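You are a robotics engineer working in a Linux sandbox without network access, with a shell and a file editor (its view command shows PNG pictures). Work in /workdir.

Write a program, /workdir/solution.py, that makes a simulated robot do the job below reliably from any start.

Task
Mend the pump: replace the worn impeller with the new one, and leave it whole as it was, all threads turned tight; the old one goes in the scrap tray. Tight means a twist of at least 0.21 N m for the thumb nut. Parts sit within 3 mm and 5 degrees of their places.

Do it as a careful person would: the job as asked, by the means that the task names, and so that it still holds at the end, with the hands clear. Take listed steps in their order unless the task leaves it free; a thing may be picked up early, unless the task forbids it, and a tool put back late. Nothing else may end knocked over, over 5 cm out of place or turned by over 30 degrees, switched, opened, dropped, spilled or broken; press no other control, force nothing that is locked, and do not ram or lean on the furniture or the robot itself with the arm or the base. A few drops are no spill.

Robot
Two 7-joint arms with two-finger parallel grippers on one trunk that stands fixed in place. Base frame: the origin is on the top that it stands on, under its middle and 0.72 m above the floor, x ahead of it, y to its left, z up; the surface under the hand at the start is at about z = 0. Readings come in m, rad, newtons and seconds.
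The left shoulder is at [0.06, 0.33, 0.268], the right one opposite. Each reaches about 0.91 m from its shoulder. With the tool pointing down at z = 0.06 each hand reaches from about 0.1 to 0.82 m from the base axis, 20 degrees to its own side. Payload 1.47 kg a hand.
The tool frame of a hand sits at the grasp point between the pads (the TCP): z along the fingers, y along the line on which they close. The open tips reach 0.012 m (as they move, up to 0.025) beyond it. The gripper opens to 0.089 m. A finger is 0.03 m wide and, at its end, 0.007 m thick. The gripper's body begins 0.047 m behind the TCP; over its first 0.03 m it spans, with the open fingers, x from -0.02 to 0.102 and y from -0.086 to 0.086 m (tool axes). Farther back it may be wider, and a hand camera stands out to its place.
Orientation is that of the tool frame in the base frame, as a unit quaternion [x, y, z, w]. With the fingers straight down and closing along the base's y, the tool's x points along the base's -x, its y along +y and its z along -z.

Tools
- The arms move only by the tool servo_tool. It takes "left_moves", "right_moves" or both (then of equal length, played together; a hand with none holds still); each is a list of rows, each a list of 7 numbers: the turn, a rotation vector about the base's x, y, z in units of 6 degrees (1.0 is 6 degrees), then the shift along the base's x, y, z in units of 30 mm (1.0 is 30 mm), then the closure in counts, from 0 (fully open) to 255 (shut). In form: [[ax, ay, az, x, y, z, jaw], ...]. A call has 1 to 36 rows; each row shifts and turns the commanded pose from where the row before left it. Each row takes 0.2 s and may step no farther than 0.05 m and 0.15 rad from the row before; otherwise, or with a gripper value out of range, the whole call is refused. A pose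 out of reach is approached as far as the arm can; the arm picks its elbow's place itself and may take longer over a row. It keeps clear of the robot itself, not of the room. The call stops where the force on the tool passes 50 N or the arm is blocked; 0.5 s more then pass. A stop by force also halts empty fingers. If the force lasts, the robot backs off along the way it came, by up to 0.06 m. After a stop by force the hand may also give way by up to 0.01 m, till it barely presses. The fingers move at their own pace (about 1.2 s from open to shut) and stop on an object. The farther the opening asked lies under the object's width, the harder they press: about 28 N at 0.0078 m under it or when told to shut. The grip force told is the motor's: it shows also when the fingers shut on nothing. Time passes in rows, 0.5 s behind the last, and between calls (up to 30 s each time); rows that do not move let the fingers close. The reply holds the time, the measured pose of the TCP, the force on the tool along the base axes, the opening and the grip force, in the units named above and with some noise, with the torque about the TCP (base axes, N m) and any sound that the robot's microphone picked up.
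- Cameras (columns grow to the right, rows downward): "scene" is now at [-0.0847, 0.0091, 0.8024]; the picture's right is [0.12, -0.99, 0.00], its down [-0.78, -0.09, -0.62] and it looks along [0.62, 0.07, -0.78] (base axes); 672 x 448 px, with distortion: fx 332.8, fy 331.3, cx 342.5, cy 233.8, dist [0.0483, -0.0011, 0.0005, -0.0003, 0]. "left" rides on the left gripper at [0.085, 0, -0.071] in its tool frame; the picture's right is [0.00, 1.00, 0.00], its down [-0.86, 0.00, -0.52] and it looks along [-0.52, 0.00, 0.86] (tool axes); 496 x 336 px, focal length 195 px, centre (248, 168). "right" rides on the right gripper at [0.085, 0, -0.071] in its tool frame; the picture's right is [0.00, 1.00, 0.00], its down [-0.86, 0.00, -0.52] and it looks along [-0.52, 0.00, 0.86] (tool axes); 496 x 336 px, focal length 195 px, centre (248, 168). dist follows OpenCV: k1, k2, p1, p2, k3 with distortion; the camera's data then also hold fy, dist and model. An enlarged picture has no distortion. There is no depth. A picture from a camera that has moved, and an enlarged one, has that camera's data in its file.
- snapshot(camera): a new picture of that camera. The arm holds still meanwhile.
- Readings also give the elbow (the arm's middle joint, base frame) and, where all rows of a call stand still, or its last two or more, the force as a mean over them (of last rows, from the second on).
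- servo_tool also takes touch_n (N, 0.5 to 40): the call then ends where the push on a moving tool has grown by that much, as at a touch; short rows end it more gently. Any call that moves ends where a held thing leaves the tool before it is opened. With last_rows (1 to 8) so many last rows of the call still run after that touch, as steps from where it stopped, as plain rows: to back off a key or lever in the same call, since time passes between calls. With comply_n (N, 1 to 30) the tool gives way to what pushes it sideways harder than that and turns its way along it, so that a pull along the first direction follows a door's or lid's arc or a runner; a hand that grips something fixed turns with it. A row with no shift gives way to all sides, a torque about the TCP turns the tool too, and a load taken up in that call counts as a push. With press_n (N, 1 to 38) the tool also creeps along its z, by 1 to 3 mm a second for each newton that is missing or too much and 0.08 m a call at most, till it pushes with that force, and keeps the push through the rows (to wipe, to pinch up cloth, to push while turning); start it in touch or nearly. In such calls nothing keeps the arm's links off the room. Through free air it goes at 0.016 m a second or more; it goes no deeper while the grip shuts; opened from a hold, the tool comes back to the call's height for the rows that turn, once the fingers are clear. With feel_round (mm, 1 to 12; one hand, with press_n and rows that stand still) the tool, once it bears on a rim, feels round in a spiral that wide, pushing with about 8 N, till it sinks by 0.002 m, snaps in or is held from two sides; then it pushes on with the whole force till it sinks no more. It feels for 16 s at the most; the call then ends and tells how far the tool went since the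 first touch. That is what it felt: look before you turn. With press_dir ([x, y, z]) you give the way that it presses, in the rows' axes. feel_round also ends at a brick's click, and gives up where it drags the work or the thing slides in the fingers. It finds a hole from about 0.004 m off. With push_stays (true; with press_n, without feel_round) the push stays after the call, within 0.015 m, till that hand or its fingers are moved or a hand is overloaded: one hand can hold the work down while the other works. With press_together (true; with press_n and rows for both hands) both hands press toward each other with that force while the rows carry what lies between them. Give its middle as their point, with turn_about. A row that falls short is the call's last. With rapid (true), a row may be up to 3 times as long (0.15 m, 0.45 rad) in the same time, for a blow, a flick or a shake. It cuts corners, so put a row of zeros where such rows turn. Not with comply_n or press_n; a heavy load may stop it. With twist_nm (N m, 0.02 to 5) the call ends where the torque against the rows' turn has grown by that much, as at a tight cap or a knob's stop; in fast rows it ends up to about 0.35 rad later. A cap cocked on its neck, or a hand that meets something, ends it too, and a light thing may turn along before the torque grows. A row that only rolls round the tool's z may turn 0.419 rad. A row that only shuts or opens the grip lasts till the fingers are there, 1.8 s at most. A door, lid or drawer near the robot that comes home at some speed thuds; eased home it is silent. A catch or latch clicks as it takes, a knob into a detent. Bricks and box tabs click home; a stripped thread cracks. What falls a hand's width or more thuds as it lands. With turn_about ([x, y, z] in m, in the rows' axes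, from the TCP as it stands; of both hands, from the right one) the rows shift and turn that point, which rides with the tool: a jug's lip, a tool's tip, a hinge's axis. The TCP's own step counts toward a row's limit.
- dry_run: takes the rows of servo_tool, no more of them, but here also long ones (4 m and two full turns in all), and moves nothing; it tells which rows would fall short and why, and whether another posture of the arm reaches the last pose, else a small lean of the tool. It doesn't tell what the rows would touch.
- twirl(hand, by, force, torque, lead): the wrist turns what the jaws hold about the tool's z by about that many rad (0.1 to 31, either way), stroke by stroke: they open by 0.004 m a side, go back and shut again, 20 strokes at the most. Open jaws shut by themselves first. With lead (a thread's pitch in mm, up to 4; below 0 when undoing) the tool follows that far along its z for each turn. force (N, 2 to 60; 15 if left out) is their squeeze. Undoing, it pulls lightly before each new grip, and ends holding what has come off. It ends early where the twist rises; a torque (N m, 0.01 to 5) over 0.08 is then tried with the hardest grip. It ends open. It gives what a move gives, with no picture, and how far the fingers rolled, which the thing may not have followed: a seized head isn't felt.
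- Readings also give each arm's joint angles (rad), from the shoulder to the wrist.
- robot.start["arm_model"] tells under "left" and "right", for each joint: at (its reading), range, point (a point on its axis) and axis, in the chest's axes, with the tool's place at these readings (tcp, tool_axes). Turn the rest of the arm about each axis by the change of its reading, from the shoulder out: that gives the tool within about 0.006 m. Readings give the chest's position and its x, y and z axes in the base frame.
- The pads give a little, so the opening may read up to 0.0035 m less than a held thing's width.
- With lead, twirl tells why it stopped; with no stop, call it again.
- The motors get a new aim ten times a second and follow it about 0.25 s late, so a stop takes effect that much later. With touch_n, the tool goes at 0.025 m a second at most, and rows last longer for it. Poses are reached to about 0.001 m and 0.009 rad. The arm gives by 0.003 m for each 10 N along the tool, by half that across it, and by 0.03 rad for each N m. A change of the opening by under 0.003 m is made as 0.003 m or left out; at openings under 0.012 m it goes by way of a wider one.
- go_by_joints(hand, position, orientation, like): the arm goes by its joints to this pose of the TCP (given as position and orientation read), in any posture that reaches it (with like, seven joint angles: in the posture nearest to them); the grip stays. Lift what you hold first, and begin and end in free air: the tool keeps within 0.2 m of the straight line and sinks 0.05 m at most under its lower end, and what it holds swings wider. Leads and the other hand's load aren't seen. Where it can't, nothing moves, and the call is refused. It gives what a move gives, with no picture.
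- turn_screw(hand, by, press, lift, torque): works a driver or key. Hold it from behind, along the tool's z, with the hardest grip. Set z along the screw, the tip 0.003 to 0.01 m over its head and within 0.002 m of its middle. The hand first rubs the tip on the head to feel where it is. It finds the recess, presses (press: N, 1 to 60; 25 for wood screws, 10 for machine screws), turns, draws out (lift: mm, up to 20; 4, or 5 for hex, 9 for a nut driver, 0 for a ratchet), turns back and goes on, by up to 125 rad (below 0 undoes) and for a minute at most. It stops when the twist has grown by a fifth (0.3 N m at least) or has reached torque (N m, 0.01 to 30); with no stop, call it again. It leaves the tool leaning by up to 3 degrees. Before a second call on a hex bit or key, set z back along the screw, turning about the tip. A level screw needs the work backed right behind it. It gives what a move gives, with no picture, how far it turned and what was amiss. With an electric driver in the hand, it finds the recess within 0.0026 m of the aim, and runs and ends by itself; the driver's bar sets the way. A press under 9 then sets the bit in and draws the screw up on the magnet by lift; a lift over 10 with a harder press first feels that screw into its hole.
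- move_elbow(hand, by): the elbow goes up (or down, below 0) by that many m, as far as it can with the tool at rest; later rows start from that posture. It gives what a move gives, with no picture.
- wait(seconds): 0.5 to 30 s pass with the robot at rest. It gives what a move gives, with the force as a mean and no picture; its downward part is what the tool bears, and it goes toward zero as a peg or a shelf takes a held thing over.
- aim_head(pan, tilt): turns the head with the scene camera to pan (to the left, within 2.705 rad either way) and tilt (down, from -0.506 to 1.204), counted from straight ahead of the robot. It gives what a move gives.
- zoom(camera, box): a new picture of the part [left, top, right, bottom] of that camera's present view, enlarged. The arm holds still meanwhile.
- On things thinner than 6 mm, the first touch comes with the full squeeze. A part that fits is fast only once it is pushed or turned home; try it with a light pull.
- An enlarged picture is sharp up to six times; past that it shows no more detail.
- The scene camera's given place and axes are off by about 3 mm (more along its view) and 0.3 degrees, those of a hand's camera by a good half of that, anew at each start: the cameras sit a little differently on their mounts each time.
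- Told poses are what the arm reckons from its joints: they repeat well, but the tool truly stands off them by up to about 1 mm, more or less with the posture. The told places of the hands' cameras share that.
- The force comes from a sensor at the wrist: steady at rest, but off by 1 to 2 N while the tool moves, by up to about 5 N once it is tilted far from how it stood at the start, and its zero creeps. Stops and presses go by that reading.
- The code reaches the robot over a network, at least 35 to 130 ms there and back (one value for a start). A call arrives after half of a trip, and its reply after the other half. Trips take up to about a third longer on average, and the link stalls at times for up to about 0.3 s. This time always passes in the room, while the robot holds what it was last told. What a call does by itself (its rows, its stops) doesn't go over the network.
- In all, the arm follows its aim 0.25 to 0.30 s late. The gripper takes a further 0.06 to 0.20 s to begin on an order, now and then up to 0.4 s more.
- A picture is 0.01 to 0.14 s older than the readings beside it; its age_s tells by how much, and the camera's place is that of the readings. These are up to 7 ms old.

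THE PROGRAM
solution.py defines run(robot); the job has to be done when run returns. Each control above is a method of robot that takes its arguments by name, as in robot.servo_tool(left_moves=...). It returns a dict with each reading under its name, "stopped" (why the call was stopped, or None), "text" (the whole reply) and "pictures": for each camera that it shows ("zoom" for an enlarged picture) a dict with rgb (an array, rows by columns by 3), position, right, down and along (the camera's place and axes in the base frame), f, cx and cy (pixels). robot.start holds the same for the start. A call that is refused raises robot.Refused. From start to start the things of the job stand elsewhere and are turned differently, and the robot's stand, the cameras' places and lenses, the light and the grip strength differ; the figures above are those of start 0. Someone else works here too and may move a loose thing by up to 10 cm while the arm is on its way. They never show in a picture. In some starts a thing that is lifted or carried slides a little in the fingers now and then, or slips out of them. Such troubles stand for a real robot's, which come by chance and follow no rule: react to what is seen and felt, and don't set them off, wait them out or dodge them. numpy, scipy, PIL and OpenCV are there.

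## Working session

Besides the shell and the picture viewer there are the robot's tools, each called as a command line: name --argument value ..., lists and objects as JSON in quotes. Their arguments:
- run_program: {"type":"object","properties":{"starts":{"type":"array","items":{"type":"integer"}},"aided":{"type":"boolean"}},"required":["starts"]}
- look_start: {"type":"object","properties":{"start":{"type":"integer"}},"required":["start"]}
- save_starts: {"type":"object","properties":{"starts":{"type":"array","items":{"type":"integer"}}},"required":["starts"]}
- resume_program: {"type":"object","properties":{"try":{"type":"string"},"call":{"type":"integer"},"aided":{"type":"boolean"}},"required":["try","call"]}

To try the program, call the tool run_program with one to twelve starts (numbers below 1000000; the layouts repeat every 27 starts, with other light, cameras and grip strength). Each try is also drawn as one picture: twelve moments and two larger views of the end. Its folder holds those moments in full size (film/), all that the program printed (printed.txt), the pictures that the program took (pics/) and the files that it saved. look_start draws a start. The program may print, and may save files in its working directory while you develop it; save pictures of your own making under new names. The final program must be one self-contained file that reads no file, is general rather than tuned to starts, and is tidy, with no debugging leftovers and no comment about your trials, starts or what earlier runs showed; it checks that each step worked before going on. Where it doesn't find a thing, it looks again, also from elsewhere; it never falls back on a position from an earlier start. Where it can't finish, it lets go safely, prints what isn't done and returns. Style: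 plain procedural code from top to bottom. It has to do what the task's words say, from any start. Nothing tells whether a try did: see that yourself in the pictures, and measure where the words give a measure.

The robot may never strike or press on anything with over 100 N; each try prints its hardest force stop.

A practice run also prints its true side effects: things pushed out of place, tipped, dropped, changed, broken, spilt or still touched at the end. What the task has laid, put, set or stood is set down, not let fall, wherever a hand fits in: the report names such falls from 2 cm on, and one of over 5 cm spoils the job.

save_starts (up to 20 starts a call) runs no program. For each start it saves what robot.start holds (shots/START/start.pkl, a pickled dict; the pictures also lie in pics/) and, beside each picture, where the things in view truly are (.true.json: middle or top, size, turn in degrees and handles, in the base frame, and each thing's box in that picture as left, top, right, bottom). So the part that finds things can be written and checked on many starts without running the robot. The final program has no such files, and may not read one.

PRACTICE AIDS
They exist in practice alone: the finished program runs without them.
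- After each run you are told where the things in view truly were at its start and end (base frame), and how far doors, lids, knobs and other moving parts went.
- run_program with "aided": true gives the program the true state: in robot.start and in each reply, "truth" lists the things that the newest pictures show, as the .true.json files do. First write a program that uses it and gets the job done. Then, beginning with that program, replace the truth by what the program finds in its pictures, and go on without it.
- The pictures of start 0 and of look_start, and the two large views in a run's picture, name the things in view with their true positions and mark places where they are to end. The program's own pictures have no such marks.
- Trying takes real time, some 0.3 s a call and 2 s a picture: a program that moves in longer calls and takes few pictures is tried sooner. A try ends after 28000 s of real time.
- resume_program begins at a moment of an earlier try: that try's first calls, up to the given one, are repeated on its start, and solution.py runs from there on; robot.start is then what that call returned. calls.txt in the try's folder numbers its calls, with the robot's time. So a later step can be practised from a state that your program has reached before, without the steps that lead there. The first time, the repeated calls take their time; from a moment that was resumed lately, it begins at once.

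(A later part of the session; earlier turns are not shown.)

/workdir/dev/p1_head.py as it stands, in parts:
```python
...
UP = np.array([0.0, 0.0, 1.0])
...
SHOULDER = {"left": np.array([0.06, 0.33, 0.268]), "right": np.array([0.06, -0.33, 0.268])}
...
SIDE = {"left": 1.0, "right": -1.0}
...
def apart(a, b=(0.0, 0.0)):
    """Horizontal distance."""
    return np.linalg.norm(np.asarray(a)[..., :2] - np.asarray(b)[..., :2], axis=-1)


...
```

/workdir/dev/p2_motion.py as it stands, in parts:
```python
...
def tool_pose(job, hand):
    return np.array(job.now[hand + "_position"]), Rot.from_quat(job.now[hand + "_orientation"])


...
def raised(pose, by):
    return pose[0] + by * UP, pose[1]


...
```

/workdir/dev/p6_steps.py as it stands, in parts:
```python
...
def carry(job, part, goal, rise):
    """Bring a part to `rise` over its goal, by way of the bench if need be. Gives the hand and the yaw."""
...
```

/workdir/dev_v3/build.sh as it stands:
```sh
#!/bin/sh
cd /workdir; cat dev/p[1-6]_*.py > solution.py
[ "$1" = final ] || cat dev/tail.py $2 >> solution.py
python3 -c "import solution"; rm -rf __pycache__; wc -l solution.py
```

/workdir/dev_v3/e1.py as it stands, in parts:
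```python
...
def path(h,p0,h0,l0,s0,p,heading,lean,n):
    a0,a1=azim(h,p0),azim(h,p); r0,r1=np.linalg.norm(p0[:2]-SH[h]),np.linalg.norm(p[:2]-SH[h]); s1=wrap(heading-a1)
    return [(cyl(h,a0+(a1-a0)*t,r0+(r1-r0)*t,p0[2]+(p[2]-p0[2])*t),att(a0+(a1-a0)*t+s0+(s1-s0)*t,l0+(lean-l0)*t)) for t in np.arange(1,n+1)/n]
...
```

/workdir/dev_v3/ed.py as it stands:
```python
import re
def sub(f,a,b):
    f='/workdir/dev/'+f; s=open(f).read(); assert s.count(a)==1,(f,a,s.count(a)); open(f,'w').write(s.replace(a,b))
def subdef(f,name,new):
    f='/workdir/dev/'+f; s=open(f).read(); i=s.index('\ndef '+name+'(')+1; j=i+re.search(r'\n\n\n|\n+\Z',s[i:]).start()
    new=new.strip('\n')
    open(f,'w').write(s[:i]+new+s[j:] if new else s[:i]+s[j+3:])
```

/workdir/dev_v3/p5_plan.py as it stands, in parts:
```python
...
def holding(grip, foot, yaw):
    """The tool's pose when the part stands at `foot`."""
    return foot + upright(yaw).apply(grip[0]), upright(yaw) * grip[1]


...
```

```bash
cd /workdir; cat dev/p6_steps.py
```

```text
# ---------------------------------------------------------------- measuring the pump

def roll_range(job, hand):
    """How far the last joint can turn either way, both at the present place and just over it."""
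    ends, up = [], rows_through(job, hand, [raised(tool_pose(job, hand), HOVER)])
    for limit in (-SPIN_LIMIT, SPIN_LIMIT):
        angle = limit - spin_joint(job, hand)
        rows = roll_rows(job, hand, angle)
        free = len(rows)
        for first in ([], up):
            short = first_short_row(job, hand, first + rows)
            free = free if short is None else min(free, max(short - len(first) - 0.5, 0))
        ends.append(spin_joint(job, hand) + angle * free / len(rows))
    if ends[1] - ends[0] < 1.0:
        raise snagged(job, hand, f"the {hand} wrist has no room to turn")
    return ends


def calibrate(job, hand):
    """From over the pump, look at it from three sides to learn where it is and how the camera sits on the hand."""
    low, high = roll_range(job, hand)
    position, views = tool_pose(job, hand)[0], []
    job.mount.pop(hand, None)
    for spin, rise in zip(np.linspace(low, high, 7)[1::2], (0.02, 0.0, 0.01)):
        play(job, hand, roll_rows(job, hand, spin - spin_joint(job, hand)))
        follow(job, hand, [(position + rise * UP, tool_pose(job, hand)[1])])
        views.append(close_up(job, hand, job.pump.at + 0.02 * UP, 0.103))
    fits = [fit_resting(view, PUMP, job.pump.at, upright(job.pump.yaw), 0.021) for view in views]
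    fit = fit_outline(views, PUMP, np.mean([fit.at for fit in fits], axis=0),
                      max(fits, key=lambda fit: fit.share).turn, np.array([0.005, 0.005, 0, 0, 0, 0.05]),
                      np.array([0.002, 0.002, 0.003, 0.003, 0.003, 0.003]))
    if fit.share < 0.6:
        raise Setback(f"the {hand} camera's views of the pump do not agree")
    job.mount[hand], job.pump_seen[hand] = fit.mount, SimpleNamespace(at=fit.at, yaw=yaw_of(fit.turn))
    place_pump(job, job.pump_seen[hand])
    job.cover.yaw = job.pump.yaw


def measure_pump(job):
    """Let each hand that reaches the pump measure it; the one that is better placed comes last."""
    for hand in sorted(set(SIDE) - set(job.pump_seen), key=lambda hand: -abs(apart(job.pump.at, SHOULDER[hand]) - 0.48)):
        take_hand(job, hand)
        for spin in (-0.9, 0.0, -1.8, 0.9, 1.8):
            heading = bearing(job.pump.at - SHOULDER[hand]) + SIDE[hand] * spin
            over = holding(grip_for(COVER, 0.0), job.pump.at + HOVER * UP, heading)
            if can_follow(job, hand, route(hand, present_stance(job, hand), over, travel_height(job))):
                job.jaw[hand] = 0.0
                travel(job, hand, over)
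                calibrate(job, hand)
                break
    if not job.pump_seen:
        raise Setback("neither hand reaches the pump")


# ---------------------------------------------------------------- handling a part

def look_down(job, hand, kind, at, turn, grasp, span):
    """Take the open hand over a grasp and measure from there where the part is. Gives None if it is not there."""
    job.jaw[hand] = 0.0
    travel(job, hand, raised(grasp, HOVER))
    view = close_up(job, hand, at + turn.apply(0.5 * kind.height * UP), kind.radius + 0.02)
    fit = fit_resting(view, kind, at, turn, span)
    return fit if fit.share > (0.7 if kind is NUT and tilt_of(turn) < 0.1 else 0.45) else None


def approach(job, hand, part, grasp):
    """From over a grasp, bring the open fingers round the part, the last of the way along their length."""
    play(job, hand, jaw_rows(job, hand, part.pinch.width + (0.012 if part.kind is NUT else 0.018)))
    for distance in (0.045, 0.0):
        pose = grasp[0] - distance * grasp[1].apply(UP), grasp[1]
        if feel(job, hand, pose, 6):
            raise snagged(job, hand, f"the fingers met something on the way to the {part.name}")
        settle(job, hand, pose)


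def shut_on(job, hand, part):
    if not holds(job, hand, part):
        play(job, hand, jaw_rows(job, hand, 0.0))
    if not holds(job, hand, part):
        raise Setback(f"the fingers missed the {part.name}")


def lift_off(job, hand, part):
    """Raise the part in the hand clear of its pin, or off the bench and out from under the pump's rim and ears."""
    on_pump, part.seated = part.at[2] > 0.04, False
    lift = max(part.kind.mouth + 0.006 - part.at[2], 0.008) if on_pump else 0.008
    if feel(job, hand, raised(tool_pose(job, hand), lift), 36 if on_pump and part.kind is not NUT else 8):
        raise Setback(f"the {part.name} does not lift")
    overhang = part.kind.radius + max(0.065 - apart(part.at, job.pump.at),
                                      *(0.028 - apart(part.at, nut.seat) for nut in job.nuts))
    if not on_pump and overhang > 0:
        position, turn = tool_pose(job, hand)
        feel(job, hand, (position + (overhang + 0.005) * level(bearing(part.at - job.pump.at)), turn), 8)
    if not rise(job, hand, travel_height(job, part) + part.lost * part.kind.width):
        raise snagged(job, hand, f"the {part.name} is caught")


def pick_up(job, part, goal=None):
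    """Take a part off the pump or the bench. Gives the hand, or None if none can bring it to `goal`."""
    for _ in range(4):
        if part.lost:
            retrieve(job, part)
        choice = choose_grasp(job, part, goal)
        if choice is None:
            return None
        hand, grip, yaw = choice
        fit = look_down(job, hand, part.kind, part.at, upright(yaw), holding(grip, part.at, yaw),
                        0.006 if part.seated else 0.018)
        if fit:
            break
        part.lost, part.not_at = True, part.not_at + [part.at]
    else:
        raise Setback(f"the {part.name} is not where it seemed to be")
    part.at, part.yaw = fit.at, yaw_of(fit.turn)
    approach(job, hand, part, holding(grip, part.at, part.yaw))
    if part.kind is NUT and part.seated:
        unscrew(job, hand, part)
    shut_on(job, hand, part)
    position, turn = tool_pose(job, hand)
    if part.kind is not COVER:
        part.yaw = heading_and_lean(turn)[0]
    own = upright(part.yaw).inv()
    part.grip, part.not_at, job.held = (own.apply(position - part.at) * [1, 0, 1], own * turn), [], part
    lift_off(job, hand, part)
    return hand


def let_go(job, hand, part):
    """Open the fingers round a part that stands by itself, and rise clear of it."""
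    at, turn = held_at(job, hand, part)
    part.at, part.yaw, job.held = at, yaw_of(turn), None
    play(job, hand, jaw_rows(job, hand, part.pinch.width + 0.012))
    if feel(job, hand, raised(tool_pose(job, hand), 0.03), 8):
        raise Setback(f"the fingers caught on the {part.name}")


def swing_down(job, hand, part, foot):
    """Lay a part that stands on its far edge on its foot, by an arc about that edge; it swivels in the fingers."""
    position, turn = tool_pose(job, hand)
    (heading, lean), reach, arm = heading_and_lean(turn), edge_reach(part.pinch), part.pinch.arm
    pinch = position + turn.apply(reach)
    tilts = np.linspace(np.arcsin(min(pinch[2] / arm, 0.98)), max(np.arcsin((EDGE_DEPTH + 0.003) / arm), 0.2), 9)
    arc = arm * (np.outer(np.sin(tilts), UP) - np.outer(np.cos(tilts), level(bearing(pinch - foot))))
    turns = [attitude(heading, lean * min(share, 1)) for share in np.linspace(2, 0, 9)]
    poses = [(pinch + point - arc[0] - turn.apply(reach), turn) for point, turn in zip(arc, turns)]
    play(job, hand, rows_through(job, hand, poses[1:], 0.005, 0.06), touch_n=20)


def lower(job, hand, part, foot, yaw):
    """From over `foot`, set the part down there and let go of it."""
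    pose = holding(part.grip, foot, yaw)
    touched = feel(job, hand, raised(pose, 0.012), 4) or feel(job, hand, raised(pose, -0.012), 4, 0.002)
    if part.pinch.arm:
        swing_down(job, hand, part, foot)
    elif not touched or held_at(job, hand, part)[0][2] > foot[2] + 0.011:
        raise snagged(job, hand, f"the {part.name} found no firm footing")
    let_go(job, hand, part)
    part.at = foot.copy() if part.pinch.arm else np.append(part.at[:2], foot[2])


def put_on_bench(job, hand, part):
    for spot in free_spots(job, hand, part):
        yaw = way_to(job, hand, part, part.grip, spot)
        if yaw is not None:
            travel(job, hand, raised(holding(part.grip, spot, yaw), 0.05))
            return lower(job, hand, part, spot, yaw)
    raise Setback(f"there is no room on the bench for the {part.name}")


def set_aside(job, part):
    """Move a part from where it is to a handy place on the bench."""
    hand = pick_up(job, part)
    if hand is None:
        part.lost, part.not_at = not part.seated, part.not_at + [part.at]
        raise Setback(f"neither hand can get at the {part.name}")
    put_on_bench(job, hand, part)


def carry(job, part, goal, rise):
    """Bring a part to `rise` over its goal, by way of the bench if need be. Gives the hand and the yaw."""
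    hand = pick_up(job, part, goal)
    if hand is None:
        set_aside(job, part)
        hand = pick_up(job, part, goal)
    yaw = None if hand is None else way_to(job, hand, part, part.grip, goal)
    if yaw is None:
        raise Setback(f"neither hand can bring the {part.name} to its place")
    travel(job, hand, raised(holding(part.grip, goal, yaw), rise))
    return hand, yaw


# ---------------------------------------------------------------- picking up after a fall

def settled(job, part, found):
    """A measured place and turn, evened out to the nearest way in which the part can lie on something level."""
    tilt, axis = tilt_of(found.turn), found.turn.apply(UP)
    waist = found.at + part.kind.waist * axis
    step, leeway = (np.pi / 2, 0.4) if part.kind is NUT else (np.pi, 0.1)
    even = round(tilt / step) * step
    if abs(tilt - even) > leeway:
        return found
    turn = Rot.from_euler("ZY", [bearing(axis) if np.sin(even) > 0.5 else yaw_of(found.turn), even])
    lying = TRAY_FLOOR * in_tray(job, waist) + waist_height(part.kind, even)
    if abs(waist[2] - lying) < (0.003 if apart(waist, job.pump.at) < 0.1 else 0.015):
        waist[2] = lying
    return SimpleNamespace(at=waist - turn.apply(part.kind.waist * UP), turn=turn)


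def stand_up(job, part, lying):
    """Take a part as it lies and set it on the bench, upright or nearer to it."""
    hand, point, heading, take, put, end = choose_righting(job, part, lying)
    grasp = holding(take, lying.at + lying.turn.apply(point), heading)
    fit = look_down(job, hand, part.kind, lying.at, lying.turn, grasp, 0.009)
    if fit is None:
        raise snagged(job, hand, f"the {part.name} does not lie as it seemed to")
    heading += (fit.turn * lying.turn.inv()).as_rotvec()[2]
    approach(job, hand, part, holding(take, fit.at + fit.turn.apply(point), heading))
    shut_on(job, hand, part)
    part.grip, part.yaw, part.not_at, job.held = put, heading, [], part
    lift_off(job, hand, part)
    part.lost = end > 0
    put_on_bench(job, hand, part)
    part.lost = True


def retrieve(job, part):
    """Find a part that fell or was moved, and see to it that it stands upright, on the bench or on its pin."""
    kind = part.kind
    for _ in range(6):
        found = settled(job, part, locate(job, part))
        part.at, part.yaw, part.pinch = found.at.copy(), yaw_of(found.turn), kind
        standing = tilt_of(found.turn) < 0.01
        part.seated = standing and apart(part.at, part.seat) < 0.004 and kind.seat - 0.006 < part.at[2] < kind.rest + 0.004
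        if part.seated:
            part.at[2] = np.clip(part.at[2], kind.seat, kind.rest)
        handy = min(efforts(job, hand, part, grip_for(kind, 0.0), part.at, HEADINGS).min() for hand in SIDE) < 8
        if part.seated or (standing and part.at[2] < 0.001 and (handy or kind is not NUT)):
            part.lost = False
            return
        stand_up(job, part, found)
    raise Setback(f"the {part.name} cannot be stood up")


# ---------------------------------------------------------------- the threads

def regrip(job, hand, nut, axis, spin):
    """Let go of a nut, roll the last joint to `spin`, centre on the nut's axis and grip again."""
    play(job, hand, jaw_rows(job, hand, NUT.width + 0.009))
    if play(job, hand, roll_rows(job, hand, spin - spin_joint(job, hand)), twist_nm=0.4):
        raise Setback(f"the fingers met something beside the {nut.name}")
    follow(job, hand, [(axis, attitude(heading_and_lean(tool_pose(job, hand)[1])[0]))], 0.01)
    shut_on(job, hand, nut)


def unscrew(job, hand, nut):
    """Turn a nut that stands between the fingers until a light pull lifts it."""
    low, high = roll_range(job, hand)
    axis, risen = tool_pose(job, hand)[0] + 0.001 * UP, 0.0
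    for _ in range(int(10 * 2 * np.pi / (high - low)) + 1):
        regrip(job, hand, nut, axis + risen * UP, low)
        play(job, hand, roll_rows(job, hand, high - low))
        risen = min(risen + PITCH * (high - low) / (2 * np.pi), NUT.rest - nut.at[2])
        before = tool_pose(job, hand)
        if not feel(job, hand, raised(before, 0.008), 8):
            nut.at = nut.at + (risen + tool_pose(job, hand)[0][2] - before[0][2]) * UP
            return
    raise Setback(f"the {nut.name} does not come off its thread")


def run_down(job, hand, nut, axis, low, high):
    """Turn a nut clockwise, stroke by stroke, until it begins to bind."""
    for _ in range(int(9 * 2 * np.pi / (high - low)) + 1):
        regrip(job, hand, nut, axis, high)
        down = [[0, 0, 0, 0, 0, -PITCH / 0.03, job.jaw[hand]]]
        if play(job, hand, down + roll_rows(job, hand, low - high), twist_nm=0.15):
            return
    raise Setback(f"the {nut.name} does not take its thread")


def screw_tight(job, hand, nut):
    """Turn home a nut that stands on its stud between the fingers, until it has twice withstood the twist."""
    axis = holding(grip_for(NUT, 0.0), nut.seat, 0.0)[0] + 0.004 * UP     # the fingertips keep off the cover
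    (low, high), withstood = roll_range(job, hand), 0
    for twist in TIGHT_TWISTS:
        if not withstood:
            run_down(job, hand, nut, axis, low, high)
        regrip(job, hand, nut, axis, (low + high) / 2)
        reply = call(job, "twirl", hand=hand, by=4.0, force=30, lead=PITCH * 1000, torque=twist)
        withstood += "rose to the torque" in reply["text"]
        play(job, hand, jaw_rows(job, hand, NUT.width + 0.012))
        if withstood == 2:
            return
    raise Setback(f"the {nut.name} does not turn tight")


# ---------------------------------------------------------------- the steps of the job

def check_grip(job, hand, part):
    """See whether the part has slid in the fingers, and allow for it."""
    at, turn = held_at(job, hand, part)
    view = close_up(job, hand, at + 0.5 * part.kind.height * UP, part.kind.radius + 0.012)
    fit = fit_held(view, part, at, turn)
    if fit.share < 0.5:
        raise Setback(f"the {part.name} sits askew in the fingers")
    position, tool = tool_pose(job, hand)
    across, offset = tool.apply([0, 1, 0]), position - fit.at
    part.grip = fit.turn.inv().apply(offset - (offset @ across) * across), fit.turn.inv() * tool


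def sink(job, hand, part, over):
    """Let the part down from the pose `over`, pushing harder only once it is well on its pin. Tells whether it got on."""
    kind = part.kind
    for force in (4, 6, 8) if kind is NUT else (4, 6, 8, 14, 25, 38):
        height = held_at(job, hand, part)[0][2]
        if height < kind.rest + 0.0015 or (force > 8 and height > kind.mouth - 0.005):
            break
        position, turn = tool_pose(job, hand)
        if force > 8:
            follow(job, hand, [(np.append(over[0][:2], position[2]), turn)])
        feel(job, hand, raised(tool_pose(job, hand), kind.rest - 0.003 - force / 2500 - height), force, 0.002)
    return held_at(job, hand, part)[0][2] < kind.mouth - 0.005


def push_on(job, hand, part, yaw):
    """From over its seat, find the pin with the part and push it down on it."""
    check_grip(job, hand, part)
    for ahead, aside in PROBES:
        over = part.seat + upright(yaw).apply([ahead, aside, part.kind.mouth + 0.006 - part.kind.seat])
        settle(job, hand, holding(part.grip, over, yaw))
        if sink(job, hand, part, holding(part.grip, over, yaw)):
            return
        feel(job, hand, holding(part.grip, over, yaw), 8)
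    raise Setback(f"the {part.name} does not find its pin")


def check_seated(job, hand, part):
    """Look at a part that has been put on the pump and measure how it sits."""
    kind, heading = part.kind, heading_and_lean(tool_pose(job, hand)[1])[0]
    part.at, part.yaw = part.seat.copy(), job.pump.yaw
    travel(job, hand, raised(holding(grip_for(kind, 0.0), part.seat, heading), HOVER))
    play(job, hand, jaw_rows(job, hand, FULL_OPENING))
    view = close_up(job, hand, part.seat + 0.5 * kind.height * UP, kind.radius + 0.02)
    _, at, turn = best_match(view, kind, part.seat + np.outer(np.arange(30) / 1000, UP), [upright(part.yaw)], 0.0015)
    fit = fit_outline([view], kind, at, turn, np.array([0.0005, 0.0005, 0.005, 0, 0, 0.01]))
    if fit.share < 0.5 or abs(fit.at - part.seat).max() > (0.003 if hand in job.mount else 0.005):
        part.lost = True
        raise Setback(f"the {part.name} does not sit right")


def refit(job, part):
    """Put a part on the pump; a nut is turned tight."""
    hand, yaw = carry(job, part, part.seat, part.kind.mouth + 0.015 - part.kind.seat)
    push_on(job, hand, part, yaw)
    part.seated = True
    if part.kind is NUT:
        part.at, part.lost, job.held = part.seat.copy(), True, None
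        screw_tight(job, hand, part)
        part.lost = False
    else:
        let_go(job, hand, part)
    check_seated(job, hand, part)


def scrap(job, part):
    """Lay a part in the scrap tray."""
    hand, yaw = carry(job, part, job.tray.at, 0.08)
    for _ in range(3):
        expected = job.tray.at
        find_tray(job, [snapshot(job, hand)])
        if apart(job.tray.at, expected) < 0.015:
            break
        yaw = way_to(job, hand, part, part.grip, job.tray.at)
        if yaw is None:
            raise Setback("the scrap tray is out of this hand's reach")
        travel(job, hand, raised(holding(part.grip, job.tray.at, yaw), 0.08))
    lower(job, hand, part, job.tray.at, yaw)
    fit = look_down(job, hand, part.kind, part.at, upright(yaw), holding(part.grip, part.at, yaw), 0.018)
    find_tray(job, [snapshot(job, hand)])
    if fit is None or not in_tray(job, fit.at, 0.03):
        part.lost = True
        raise Setback(f"the {part.name} is not in the scrap tray")


def recover(job):
    """After a setback, free the hand: stand what it holds on the bench, and rise."""
    hand, part = job.hand, job.held
    if hand is None:
        return
    if part and rise(job, hand, travel_height(job, part)):
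        put_on_bench(job, hand, part)
        part.lost = True
    elif part:
        part.at, part.lost, job.held = tool_pose(job, hand)[0] * [1, 1, 0], True, None
    play(job, hand, jaw_rows(job, hand, job.now[hand + "_gripper_width"] + 0.01))
    if not rise(job, hand, travel_height(job)):
        raise Setback("the hand is caught")


def persist(job, step, *arguments):
    """Do a step, and after a setback start it afresh. Tells whether it got done."""
    for attempt in range(8):
        try:
            if attempt:
                recover(job)
            step(job, *arguments)
            return True
        except Setback as setback:
            print("Setback:", setback)
    return False


def withdraw(job):
    """Let go safely and take the hand clear of the work."""
    recover(job)
    if job.hand:
        park(job, job.hand)


def new_part(name, kind, colour, seated):
    seat = np.zeros(3)
    return SimpleNamespace(name=name, kind=kind, colour=colour, seat=seat, at=seat, yaw=0.0, seated=seated,
                           lost=False, not_at=[], pinch=kind, grip=None)


def run(robot):
    nuts = [new_part("thumb nut", NUT, "red", True) for _ in range(2)]
    cover = new_part("pump cover", COVER, "grey", True)
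    worn = new_part("worn impeller", IMPELLER, "brown", True)
    new = new_part("new impeller", IMPELLER, "white", False)
    job = SimpleNamespace(
        robot=robot, now=dict(robot.start), jaw={"left": 0.0, "right": 0.0}, hand=None, held=None,
        mount={}, pump=None, pump_seen={}, tray=SimpleNamespace(), snags=[],
        nuts=nuts, cover=cover, worn=worn, new=new, parts=[*nuts, cover, worn, new])
    steps = [("find the pump, the tray and the new impeller", survey),
             ("measure the pump", measure_pump),
             ("take off the first nut", set_aside, nuts[0]),
             ("take off the second nut", set_aside, nuts[1]),
             ("take off the cover", set_aside, cover),
             ("lay the worn impeller in the scrap tray", scrap, worn),
             ("fit the new impeller", refit, new),
             ("fit the cover", refit, cover),
             ("fit and tighten the first nut", refit, nuts[0]),
             ("fit and tighten the second nut", refit, nuts[1])]
    while steps and persist(job, *steps[0][1:]):
        steps.pop(0)
    undone = [step[0] for step in steps] + ([] if persist(job, withdraw) else ["take the hands clear"])
    print("Not done: " + "; ".join(undone) if undone else "The pump is mended.")
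```

```bash
cd /workdir; cp -r dev dev_v4; python3 - <<'E'
import sys; sys.path.insert(0,'/workdir/dev')
from ed import *
f='/workdir/dev/p6_steps.py'
s=open(f).read()
s=s.replace('''    for spin, rise in zip(np.linspace(low, high, 7)[1::2], (0.02, 0.0, 0.01)):''','''    for spin, higher in zip(np.linspace(low, high, 7)[1::2], (0.02, 0.0, 0.01)):''')
s=s.replace('''[(position + rise * UP, tool_pose(job, hand)[1])]''','''[(position + higher * UP, tool_pose(job, hand)[1])]''')
s=s.replace('''def carry(job, part, goal, rise):
    """Bring a part to `rise` over its goal,''','''def carry(job, part, goal, height):
    """Bring a part to `height` over its goal,''')
s=s.replace('''raised(holding(part.grip, goal, yaw), rise))''','''raised(holding(part.grip, goal, yaw), height))''')
s=s.replace('''    for hand in sorted(set(SIDE) - set(job.pump_seen), key=lambda hand: -abs(apart(job.pump.at, SHOULDER[hand]) - 0.48)):
''','''    hands = [hand for hand in SIDE if hand not in job.pump_seen]
    for hand in sorted(hands, key=lambda hand: -abs(apart(job.pump.at, SHOULDER[hand]) - 0.48)):
''')
open(f,'w').write(s)
E
dev/build.sh; awk 'length>120{print FILENAME": "FNR": "length}' dev/p[1-6]_*.py; cat dev/t9.py; nproc
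```

```text
1713 solution.py
dev/p4_find.py: 234: 124
dev/p5_plan.py: 27: 123
dev/p5_plan.py: 197: 123
dev/p6_steps.py: 234: 123
dev/p6_steps.py: 312: 122
import sys
exec(open('/workdir/dev/t8.py').read().split("if name==")[0])
files=[f for p in sys.argv[3:] for f in sorted(glob.glob(p))]
for f in files[int(sys.argv[1])::int(sys.argv[2])]:
    try: job,vs,part,around,now=case(f)
    except Exception as e: continue
    job.pump=getattr(job,'pump')
    fit=fit_lying(job,vs,part,around)
    at=fit.at+fit.turn.apply(UP)*part.kind.height/2 if fit else around
    tr=[x for x in now.get('truth',[]) if x['name']==part.name]
    x=min(tr,key=lambda x:np.linalg.norm(np.array(x['centre'])-at)) if tr else None
    print(f[-28:-8],part.name.replace(' ','_'),'share %.2f'%fit.share if fit else 'none 0', 'err %.1f dtilt %.0f tilt %d near %d'%(1000*np.linalg.norm(at-x['centre']),np.degrees(tilt_of(fit.turn))-x['tilt'],x['tilt'],1000*apart(x['centre'],around)) if x and fit else 'true@%s'%(x and round(1000*apart(x['centre'],around))),flush=True)
2
```

run_program --starts '[169,176,213,220,218,227]'

```text
start 169: the program ran to its end; ended at 985 s after 562 calls; force stops 0; side effects: none; picture: runs/033_start169/film.png
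truly, at the start (base frame, m): new impeller middle [0.18, 0.316, 0.02], turned -55.0 degrees; pump cover middle [0.311, 0.255, 0.09], turned -135.0 degrees; thumb nut middle [0.359, 0.303, 0.089], turned -135.0 degrees; thumb nut middle [0.263, 0.207, 0.089], turned -135.0 degrees; worn impeller middle [0.311, 0.255, 0.072], turned -135.0 degrees; scrap top [0.472, 0.368, 0.004], turned 89.0 degrees; leaflet middle [0.673, 0.137, 0.133], turned -129.0 degrees; scrap tray middle [0.472, 0.368, 0.018], turned 89.0 degrees
truly, at the end (base frame, m): new impeller middle [0.311, 0.255, 0.072], turned -163.0 degrees; pump cover middle [0.311, 0.255, 0.09], turned -135.0 degrees; thumb nut middle [0.359, 0.303, 0.089], turned 31.0 degrees; thumb nut middle [0.263, 0.207, 0.089], turned 101.0 degrees; worn impeller middle [0.475, 0.374, 0.024], turned -135.0 degrees; scrap top [0.472, 0.368, 0.004], turned 89.0 degrees
470.1 Setback: the new impeller slipped out of the fingers
984.4 The pump is mended.

start 176: the program ran to its end; ended at 857 s after 477 calls; force stops 0; side effects: none; picture: runs/033_start176/film.png
truly, at the start (base frame, m): new impeller middle [0.496, -0.266, 0.02], turned -161.0 degrees; pump cover middle [0.29, -0.276, 0.09], turned 135.0 degrees; thumb nut middle [0.338, -0.324, 0.089], turned 135.0 degrees; thumb nut middle [0.242, -0.228, 0.089], turned 135.0 degrees; worn impeller middle [0.29, -0.276, 0.072], turned 135.0 degrees; scrap top [0.361, -0.516, 0.004], turned 135.0 degrees; leaflet middle [0.199, -0.649, 0.133], turned 131.0 degrees; scrap tray middle [0.361, -0.516, 0.018], turned 135.0 degrees
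truly, at the end (base frame, m): new impeller middle [0.29, -0.276, 0.072], turned -162.0 degrees; pump cover middle [0.291, -0.276, 0.09], turned 135.0 degrees; thumb nut middle [0.338, -0.324, 0.089], turned 2.0 degrees; thumb nut middle [0.242, -0.228, 0.089], turned -53.0 degrees; worn impeller middle [0.361, -0.515, 0.024], turned 133.0 degrees; scrap top [0.361, -0.516, 0.004], turned 135.0 degrees
truly, parts that move: clipper lever turns from -45 (shut) to 8 (open) degrees: -45 at the start, -45 to -45 on the way, -45 at the end
857.2 The pump is mended.

start 213: the program ran to its end; ended at 184 s after 164 calls; force stops 0; side effects: none; picture: runs/033_start213/film.png
truly, at the start (base frame, m): new impeller middle [0.262, 0.404, 0.02], turned -11.0 degrees; pump cover middle [0.24, 0.255, 0.09], turned -135.0 degrees; thumb nut middle [0.288, 0.303, 0.089], turned -135.0 degrees; thumb nut middle [0.192, 0.206, 0.089], turned -135.0 degrees; worn impeller middle [0.24, 0.255, 0.072], turned -135.0 degrees; scrap top [0.481, 0.325, 0.004], turned -135.0 degrees; leaflet middle [0.505, 0.085, 0.133], turned -135.0 degrees; scrap tray middle [0.481, 0.325, 0.018], turned -135.0 degrees
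truly, at the end (base frame, m): new impeller middle [0.262, 0.404, 0.02], turned -11.0 degrees; pump cover middle [0.24, 0.255, 0.09], turned -135.0 degrees; thumb nut middle [0.288, 0.303, 0.089], turned -135.0 degrees; thumb nut middle [0.192, 0.206, 0.089], turned -135.0 degrees; worn impeller middle [0.24, 0.255, 0.072], turned -135.0 degrees; scrap top [0.481, 0.325, 0.004], turned -135.0 degrees
63.0 Setback: the right wrist has no room to turn
78.3 Setback: the right wrist has no room to turn
92.4 Setback: the right wrist has no room to turn
107.8 Setback: the right wrist has no room to turn
121.5 Setback: the right wrist has no room to turn
136.1 Setback: the right wrist has no room to turn
150.1 Setback: the right wrist has no room to turn
164.7 Setback: the right wrist has no room to turn
183.5 Not done: measure the pump; take off the first nut; take off the second nut; take off the cover; lay the worn

start 220: the program ran to its end; ended at 836 s after 457 calls; force stops 0; side effects: none; picture: runs/033_start220/film.png
truly, at the start (base frame, m): new impeller middle [0.389, 0.39, 0.02], turned -81.0 degrees; pump cover middle [0.311, 0.255, 0.09], turned -135.0 degrees; thumb nut middle [0.359, 0.303, 0.089], turned -135.0 degrees; thumb nut middle [0.263, 0.207, 0.089], turned -135.0 degrees; worn impeller middle [0.311, 0.255, 0.072], turned -135.0 degrees; scrap top [0.551, 0.325, 0.004], turned -135.0 degrees; leaflet middle [0.617, 0.105, 0.133], turned -136.0 degrees; scrap tray middle [0.551, 0.325, 0.018], turned -135.0 degrees
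truly, at the end (base frame, m): new impeller middle [0.311, 0.255, 0.072], turned -81.0 degrees; pump cover middle [0.311, 0.255, 0.09], turned -135.0 degrees; thumb nut middle [0.359, 0.303, 0.089], turned 1.0 degrees; thumb nut middle [0.263, 0.207, 0.089], turned -82.0 degrees; worn impeller middle [0.552, 0.326, 0.024], turned -75.0 degrees; scrap top [0.551, 0.325, 0.004], turned -135.0 degrees
835.5 The pump is mended.

start 218: the program ran to its end; ended at 876 s after 567 calls; force stops 0; side effects: none; picture: runs/033_start218/film.png
truly, at the start (base frame, m): new impeller middle [0.09, 0.17, 0.02], turned 156.0 degrees; pump cover middle [0.24, 0.05, 0.09], turned -90.0 degrees; thumb nut middle [0.24, 0.118, 0.089], turned -90.0 degrees; thumb nut middle [0.24, -0.018, 0.089], turned -90.0 degrees; worn impeller middle [0.24, 0.05, 0.072], turned -90.0 degrees; scrap top [0.297, 0.228, 0.004], turned 166.0 degrees; leaflet middle [0.552, 0.134, 0.133], turned -100.0 degrees; scrap tray middle [0.297, 0.228, 0.018], turned 166.0 degrees
truly, at the end (base frame, m): new impeller middle [0.24, 0.05, 0.072], turned 68.0 degrees; pump cover middle [0.24, 0.05, 0.09], turned -90.0 degrees; thumb nut middle [0.24, 0.118, 0.089], turned -110.0 degrees; thumb nut middle [0.24, -0.018, 0.089], turned 111.0 degrees; worn impeller middle [0.294, 0.23, 0.024], turned -90.0 degrees; scrap top [0.297, 0.228, 0.004], turned 166.0 degrees
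430.5 Setback: the left hand fell short
876.5 The pump is mended.

start 227: the program ran to its end; ended at 753 s after 452 calls; force stops 0; side effects: none; picture: runs/033_start227/film.png
truly, at the start (base frame, m): new impeller middle [0.1, 0.108, 0.02], turned 75.0 degrees; pump cover middle [0.19, 0.0, 0.09], turned -90.0 degrees; thumb nut middle [0.19, 0.068, 0.089], turned -90.0 degrees; thumb nut middle [0.19, -0.068, 0.089], turned -90.0 degrees; worn impeller middle [0.19, 0.0, 0.072], turned -90.0 degrees; scrap top [0.263, 0.18, 0.004], turned 33.0 degrees; leaflet middle [0.496, 0.067, 0.133], turned -90.0 degrees; scrap tray middle [0.263, 0.18, 0.018], turned 33.0 degrees
truly, at the end (base frame, m): new impeller middle [0.19, 0.0, 0.072], turned 74.0 degrees; pump cover middle [0.19, 0.0, 0.09], turned -90.0 degrees; thumb nut middle [0.19, 0.068, 0.089], turned 171.0 degrees; thumb nut middle [0.19, -0.068, 0.089], turned 129.0 degrees; worn impeller middle [0.265, 0.18, 0.024], turned -75.0 degrees; scrap top [0.263, 0.18, 0.004], turned 33.0 degrees
752.5 The pump is mended.
```

```bash
cd /workdir; head -60 runs/033_start213/log.txt | cut -c1-230; echo; grep -n -B6 -A6 "Setback" runs/033_start218/log.txt | cut -c1-230; grep -h -c "elbow" runs/033_*/log.txt; grep -h "note\|blocked" runs/033_*/log.txt | cut -c1-260 | head -40
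```

```text
[   0.0 #0] == survey dry runs 0
[  16.4 #9]   snapshot scene v001
[  16.4 #9]   spot_tray (np.float64(1.11), [485.0, 330.0, 0.0])
[  16.4 #9]   spot_part ('new impeller', 0.98, [259.9, 401.9, 0.0])
[  16.4 #9] == measure_pump dry runs 2
[  19.6 #10]    elbow left [11.2, 267.8, 555.0] -> [46.9, 276.3, 561.1] 3.2s None
[  28.8 #13]    elbow left [-188.1, 259.0, 416.9] -> [-165.1, 385.8, 454.9] 1.3s None
[  36.3 #26]   look pump v002 at [240.0, 253.8, 72.0] moved [0.1, 1.0] share 0.96 
[  36.3 #26]   look pump v003 at [239.4, 254.3, 72.0] moved [-0.5, 1.4] share 0.92 
[  36.3 #26]   look pump v004 at [239.5, 254.2, 72.0] moved [-0.4, 1.3] share 0.94 
[  36.3 #26]   calibrated [0.1, -0.3, -0.3, -2.2, 0.9, 0.6] at [239.8, 254.1, 72.0] yaw -134.96 share 0.89
[  41.0 #29]    elbow left [-37.9, 181.1, 505.7] -> [-51.0, 295.1, 541.9] 1.4s None
[  51.5 #32]    elbow right [-55.9, -267.2, 535.0] -> [43.9, -274.9, 560.1] 1.5s None
      dry: : row 11, 12 (row 11: the arm would meet the other arm; short by 0.154 m and 0.0 rad; no clear posture reaches
[  63.0 #37]    elbow right [2.9, -102.0, 451.1] -> [94.8, -142.1, 495.8] 1.6s None
      dry: : row 1, 2, 3, 4, 5, 6, 7, 8, 9 (row 1: the arm would meet the other arm; short by 0.064 m and 0.0 rad; no cle
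      dry: : row 2, 3, 4, 5, 6, 7 (row 2: the arm would meet the other arm; short by 0.0 m and 0.175 rad; another posture
      dry: : row 1, 2, 3, 4, 5, 6, 7, 8 (row 1: the arm would meet the other arm; short by 0.064 m and 0.0 rad; no clear 
Setback: the right wrist has no room to turn
      dry: : row 4, 5 (row 4: the arm would meet the other arm; short by 0.154 m and 0.0 rad; no clear posture reaches th
[  78.3 #53]    elbow right [55.9, -125.9, 485.2] -> [76.0, -134.0, 491.9] 1.0s None
      dry: : row 1, 2, 3, 4, 5, 6, 7, 8, 9 (row 1: the arm would meet the other arm; short by 0.016 m and 0.0 rad; no cle
      dry: : row 2, 3, 4, 5, 6, 7 (row 2: the arm would meet the other arm; short by 0.0 m and 0.14 rad; another posture 
      dry: : row 1, 2, 3, 4, 5, 6, 7, 8 (row 1: the arm would meet the other arm; short by 0.016 m and 0.0 rad; no clear 
Setback: the right wrist has no room to turn
[  81.6 #61]    elbow right [75.9, -135.0, 492.0] -> [101.1, -142.9, 496.1] 1.2s None
      dry: : row 4, 5 (row 4: the arm would meet the other arm; short by 0.154 m and 0.0 rad; no clear posture reaches th
[  92.4 #69]    elbow right [65.0, -128.9, 488.1] -> [88.1, -138.0, 493.9] 1.1s None
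      dry: : row 1, 2, 3, 4, 5, 6, 7, 8, 9 (row 1: the arm would meet the other arm; short by 0.016 m and 0.0 rad; no cle
      dry: : row 2, 3, 4, 5, 6, 7 (row 2: the arm would meet the other arm; short by 0.0 m and 0.157 rad; another posture
      dry: : row 1, 2, 3, 4, 5, 6, 7, 8 (row 1: the arm would meet the other arm; short by 0.016 m and 0.0 rad; no clear 
Setback: the right wrist has no room to turn
      dry: : row 4, 5 (row 4: the arm would meet the other arm; short by 0.154 m and 0.0 rad; no clear posture reaches th
[ 107.8 #85]    elbow right [67.2, -131.1, 490.1] -> [90.0, -140.2, 495.0] 1.1s None
      dry: : row 1, 2, 3, 4, 5, 6, 7, 8, 9 (row 1: the arm would meet the other arm; short by 0.016 m and 0.0 rad; no cle
      dry: : row 2, 3, 4, 5, 6, 7 (row 2: the arm would meet the other arm; short by 0.0 m and 0.157 rad; another posture
      dry: : row 1, 2, 3, 4, 5, 6, 7, 8 (row 1: the arm would meet the other arm; short by 0.016 m and 0.0 rad; no clear 
Setback: the right wrist has no room to turn
      dry: : row 4, 5 (row 4: the arm would meet the other arm; short by 0.154 m and 0.0 rad; no clear posture reaches th
[ 121.5 #101]    elbow right [64.9, -131.2, 488.9] -> [85.8, -139.0, 495.0] 1.0s None
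      dry: : row 1, 2, 3, 4, 5, 6, 7, 8, 9 (row 1: the arm would meet the other arm; short by 0.016 m and 0.0 rad; no cle
      dry: : row 2, 3, 4, 5, 6, 7 (row 2: the arm would meet the other arm; short by 0.0 m and 0.157 rad; another posture
      dry: : row 1, 2, 3, 4, 5, 6, 7, 8 (row 1: the arm would meet the other arm; short by 0.016 m and 0.0 rad; no clear 
Setback: the right wrist has no room to turn
      dry: : row 4, 5 (row 4: the arm would meet the other arm; short by 0.154 m and 0.0 rad; no clear posture reaches th
[ 136.1 #117]    elbow right [65.0, -130.9, 489.1] -> [87.1, -139.0, 494.9] 1.1s None
      dry: : row 1, 2, 3, 4, 5, 6, 7, 8, 9 (row 1: the arm would meet the other arm; short by 0.016 m and 0.0 rad; no cle
      dry: : row 2, 3, 4, 5, 6, 7 (row 2: the arm would meet the other arm; short by 0.0 m and 0.157 rad; another posture
      dry: : row 1, 2, 3, 4, 5, 6, 7, 8 (row 1: the arm would meet the other arm; short by 0.016 m and 0.0 rad; no clear 
Setback: the right wrist has no room to turn
      dry: : row 4, 5 (row 4: the arm would meet the other arm; short by 0.154 m and 0.0 rad; no clear posture reaches th
[ 150.1 #133]    elbow right [66.8, -130.9, 489.0] -> [89.8, -139.0, 494.9] 1.1s None
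      dry: : row 1, 2, 3, 4, 5, 6, 7, 8, 9 (row 1: the arm would meet the other arm; short by 0.016 m and 0.0 rad; no cle
      dry: : row 2, 3, 4, 5, 6, 7 (row 2: the arm would meet the other arm; short by 0.0 m and 0.157 rad; another posture
      dry: : row 1, 2, 3, 4, 5, 6, 7, 8 (row 1: the arm would meet the other arm; short by 0.016 m and 0.0 rad; no clear 
Setback: the right wrist has no room to turn
      dry: : row 4, 5 (row 4: the arm would meet the other arm; short by 0.154 m and 0.0 rad; no clear posture reaches th
[ 164.7 #149]    elbow right [64.9, -130.0, 488.9] -> [89.9, -139.0, 494.1] 1.0s None
      dry: : row 1, 2, 3, 4, 5, 6, 7, 8, 9 (row 1: the arm would meet the other arm; short by 0.016 m and 0.0 rad; no cle
      dry: : row 2, 3, 4, 5, 6, 7 (row 2: the arm would meet the other arm; short by 0.0 m and 0.157 rad; another posture

119-[ 392.7 #300]    elbow left [-131.0, 296.2, 494.1] -> [32.9, 273.1, 558.9] 1.8s None
120-[ 392.7 #301]   choose_grasp ('new impeller', ('left', [2.62, 0.75]))
121-[ 405.7 #305]   look new impeller v015 at [90.6, 170.9, 0.0] moved [7.4, -2.1] share 0.95 
122-      dry: : row 4 (row 4: the arm would meet the robot's body; short by 0.026 m and 0.384 rad; another posture of the ar
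123-      dry: : row 4 (row 4: the arm would meet the robot's body; short by 0.013 m and 0.192 rad; another posture of the ar
124-[ 430.5 #318]    note {} None [198.6, 56.2, 165.9] [0.5, 0.1, -0.5] -0.05 0.0217 left hand out of reach, approached as far as the arm can: row 18 (row 18: the arm would meet the robot's body; short by 0.003 m and 0.052 rad)
125:Setback: the left hand fell short
126-[ 443.6 #325]    stop {'touch_n': 4}  [361.6, -25.9, 52.7] [0.2, 0.0, 1.3] 0.0 0.0217 
127-[ 447.0 #327]   let_go ('new impeller', [370.4, -10.7, 0.0])
128-[ 461.7 #335]   snapshot left v016
129-[ 461.7 #335]   spot_part ('new impeller', 1.1, [370.4, -10.7, 0.0])
130-[ 463.3 #336]    elbow left [161.0, 336.1, 547.9] -> [104.0, 313.9, 562.0] 1.6s None
131-[ 463.3 #338]   choose_grasp ('new impeller', ('left', [3.14, 0.0]))
22
11
13
14
10
14
[ 430.5 #318]    note {} None [198.6, 56.2, 165.9] [0.5, 0.1, -0.5] -0.05 0.0217 left hand out of reach, approached as far as the arm can: row 18 (row 18: the arm would meet the robot's body; short by 0.003 m and 0.052 rad)
```

```bash
cd /workdir; sed -n 1,60p runs/033_start213/calls.txt | cut -c1-200; ls runs/033_start213 runs/033_start213/film; cat dev/elb.py | head -60
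```

```text
1 0.2 s dry_run
2 1.3 s servo_tool
3 2.2 s move_elbow
4 5.8 s servo_tool
5 5.9 s dry_run
6 7.2 s servo_tool
7 15.0 s servo_tool
8 16.4 s servo_tool
9 16.5 s snapshot
10 19.6 s move_elbow
11 19.7 s dry_run
12 27.5 s servo_tool
13 28.8 s move_elbow
14 28.8 s dry_run
15 28.9 s dry_run
16 29.0 s dry_run
17 29.0 s dry_run
18 30.2 s servo_tool
19 31.0 s servo_tool
20 31.1 s zoom
21 32.9 s servo_tool
22 33.6 s servo_tool
23 33.7 s zoom
24 35.5 s servo_tool
25 36.3 s servo_tool
26 36.4 s zoom
27 37.4 s dry_run
28 39.6 s servo_tool
29 41.0 s move_elbow
30 47.1 s servo_tool
31 50.0 s go_by_joints
32 51.5 s move_elbow
33 51.6 s dry_run
34 51.7 s dry_run
35 59.6 s servo_tool
36 61.4 s servo_tool
37 63.0 s move_elbow
38 63.1 s dry_run
39 63.1 s dry_run
40 63.2 s dry_run
41 63.3 s dry_run
42 64.1 s servo_tool
43 64.1 s dry_run
44 65.1 s servo_tool
45 66.0 s move_elbow
46 66.1 s dry_run
47 69.0 s servo_tool
48 69.9 s move_elbow
49 74.3 s go_by_joints
50 74.4 s dry_run
51 74.5 s dry_run
52 77.3 s servo_tool
53 78.3 s move_elbow
54 78.4 s dry_run
55 78.5 s dry_run
56 78.5 s dry_run
57 78.6 s dry_run
58 79.4 s servo_tool
59 79.4 s dry_run
60 80.4 s servo_tool
runs/033_start213:
calls.txt
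film
film.png
job_0.pkl
job_153.pkl
job_9.pkl
log.txt
pics
printed.txt
solution.py
v001_scene.jpg
v001_scene.pkl
v002_stand.jpg
v002_stand.pkl
v003_stand.jpg
v003_stand.pkl
v004_stand.jpg
v004_stand.pkl

runs/033_start213/film:
00_0s.png
01_15s.png
02_33s.png
03_47s.png
04_65s.png
05_79s.png
06_98s.png
07_110s.png
08_125s.png
09_139s.png
10_170s.png
11_184s.png
import sys, glob, pickle, numpy as np
np.set_printoptions(precision=2, suppress=True, linewidth=170)
for f in sorted(glob.glob(sys.argv[1] + "/v*.pkl"))[::int(sys.argv[2])]:
    raw, im, now, hand, fit = pickle.load(open(f, "rb"))
    if hand: print(f[-16:], now["time"], hand, np.array(now[hand + "_position"]), "elbow", np.array(now[hand + "_elbow"]), np.array(now[hand + "_joint angles"]))
```

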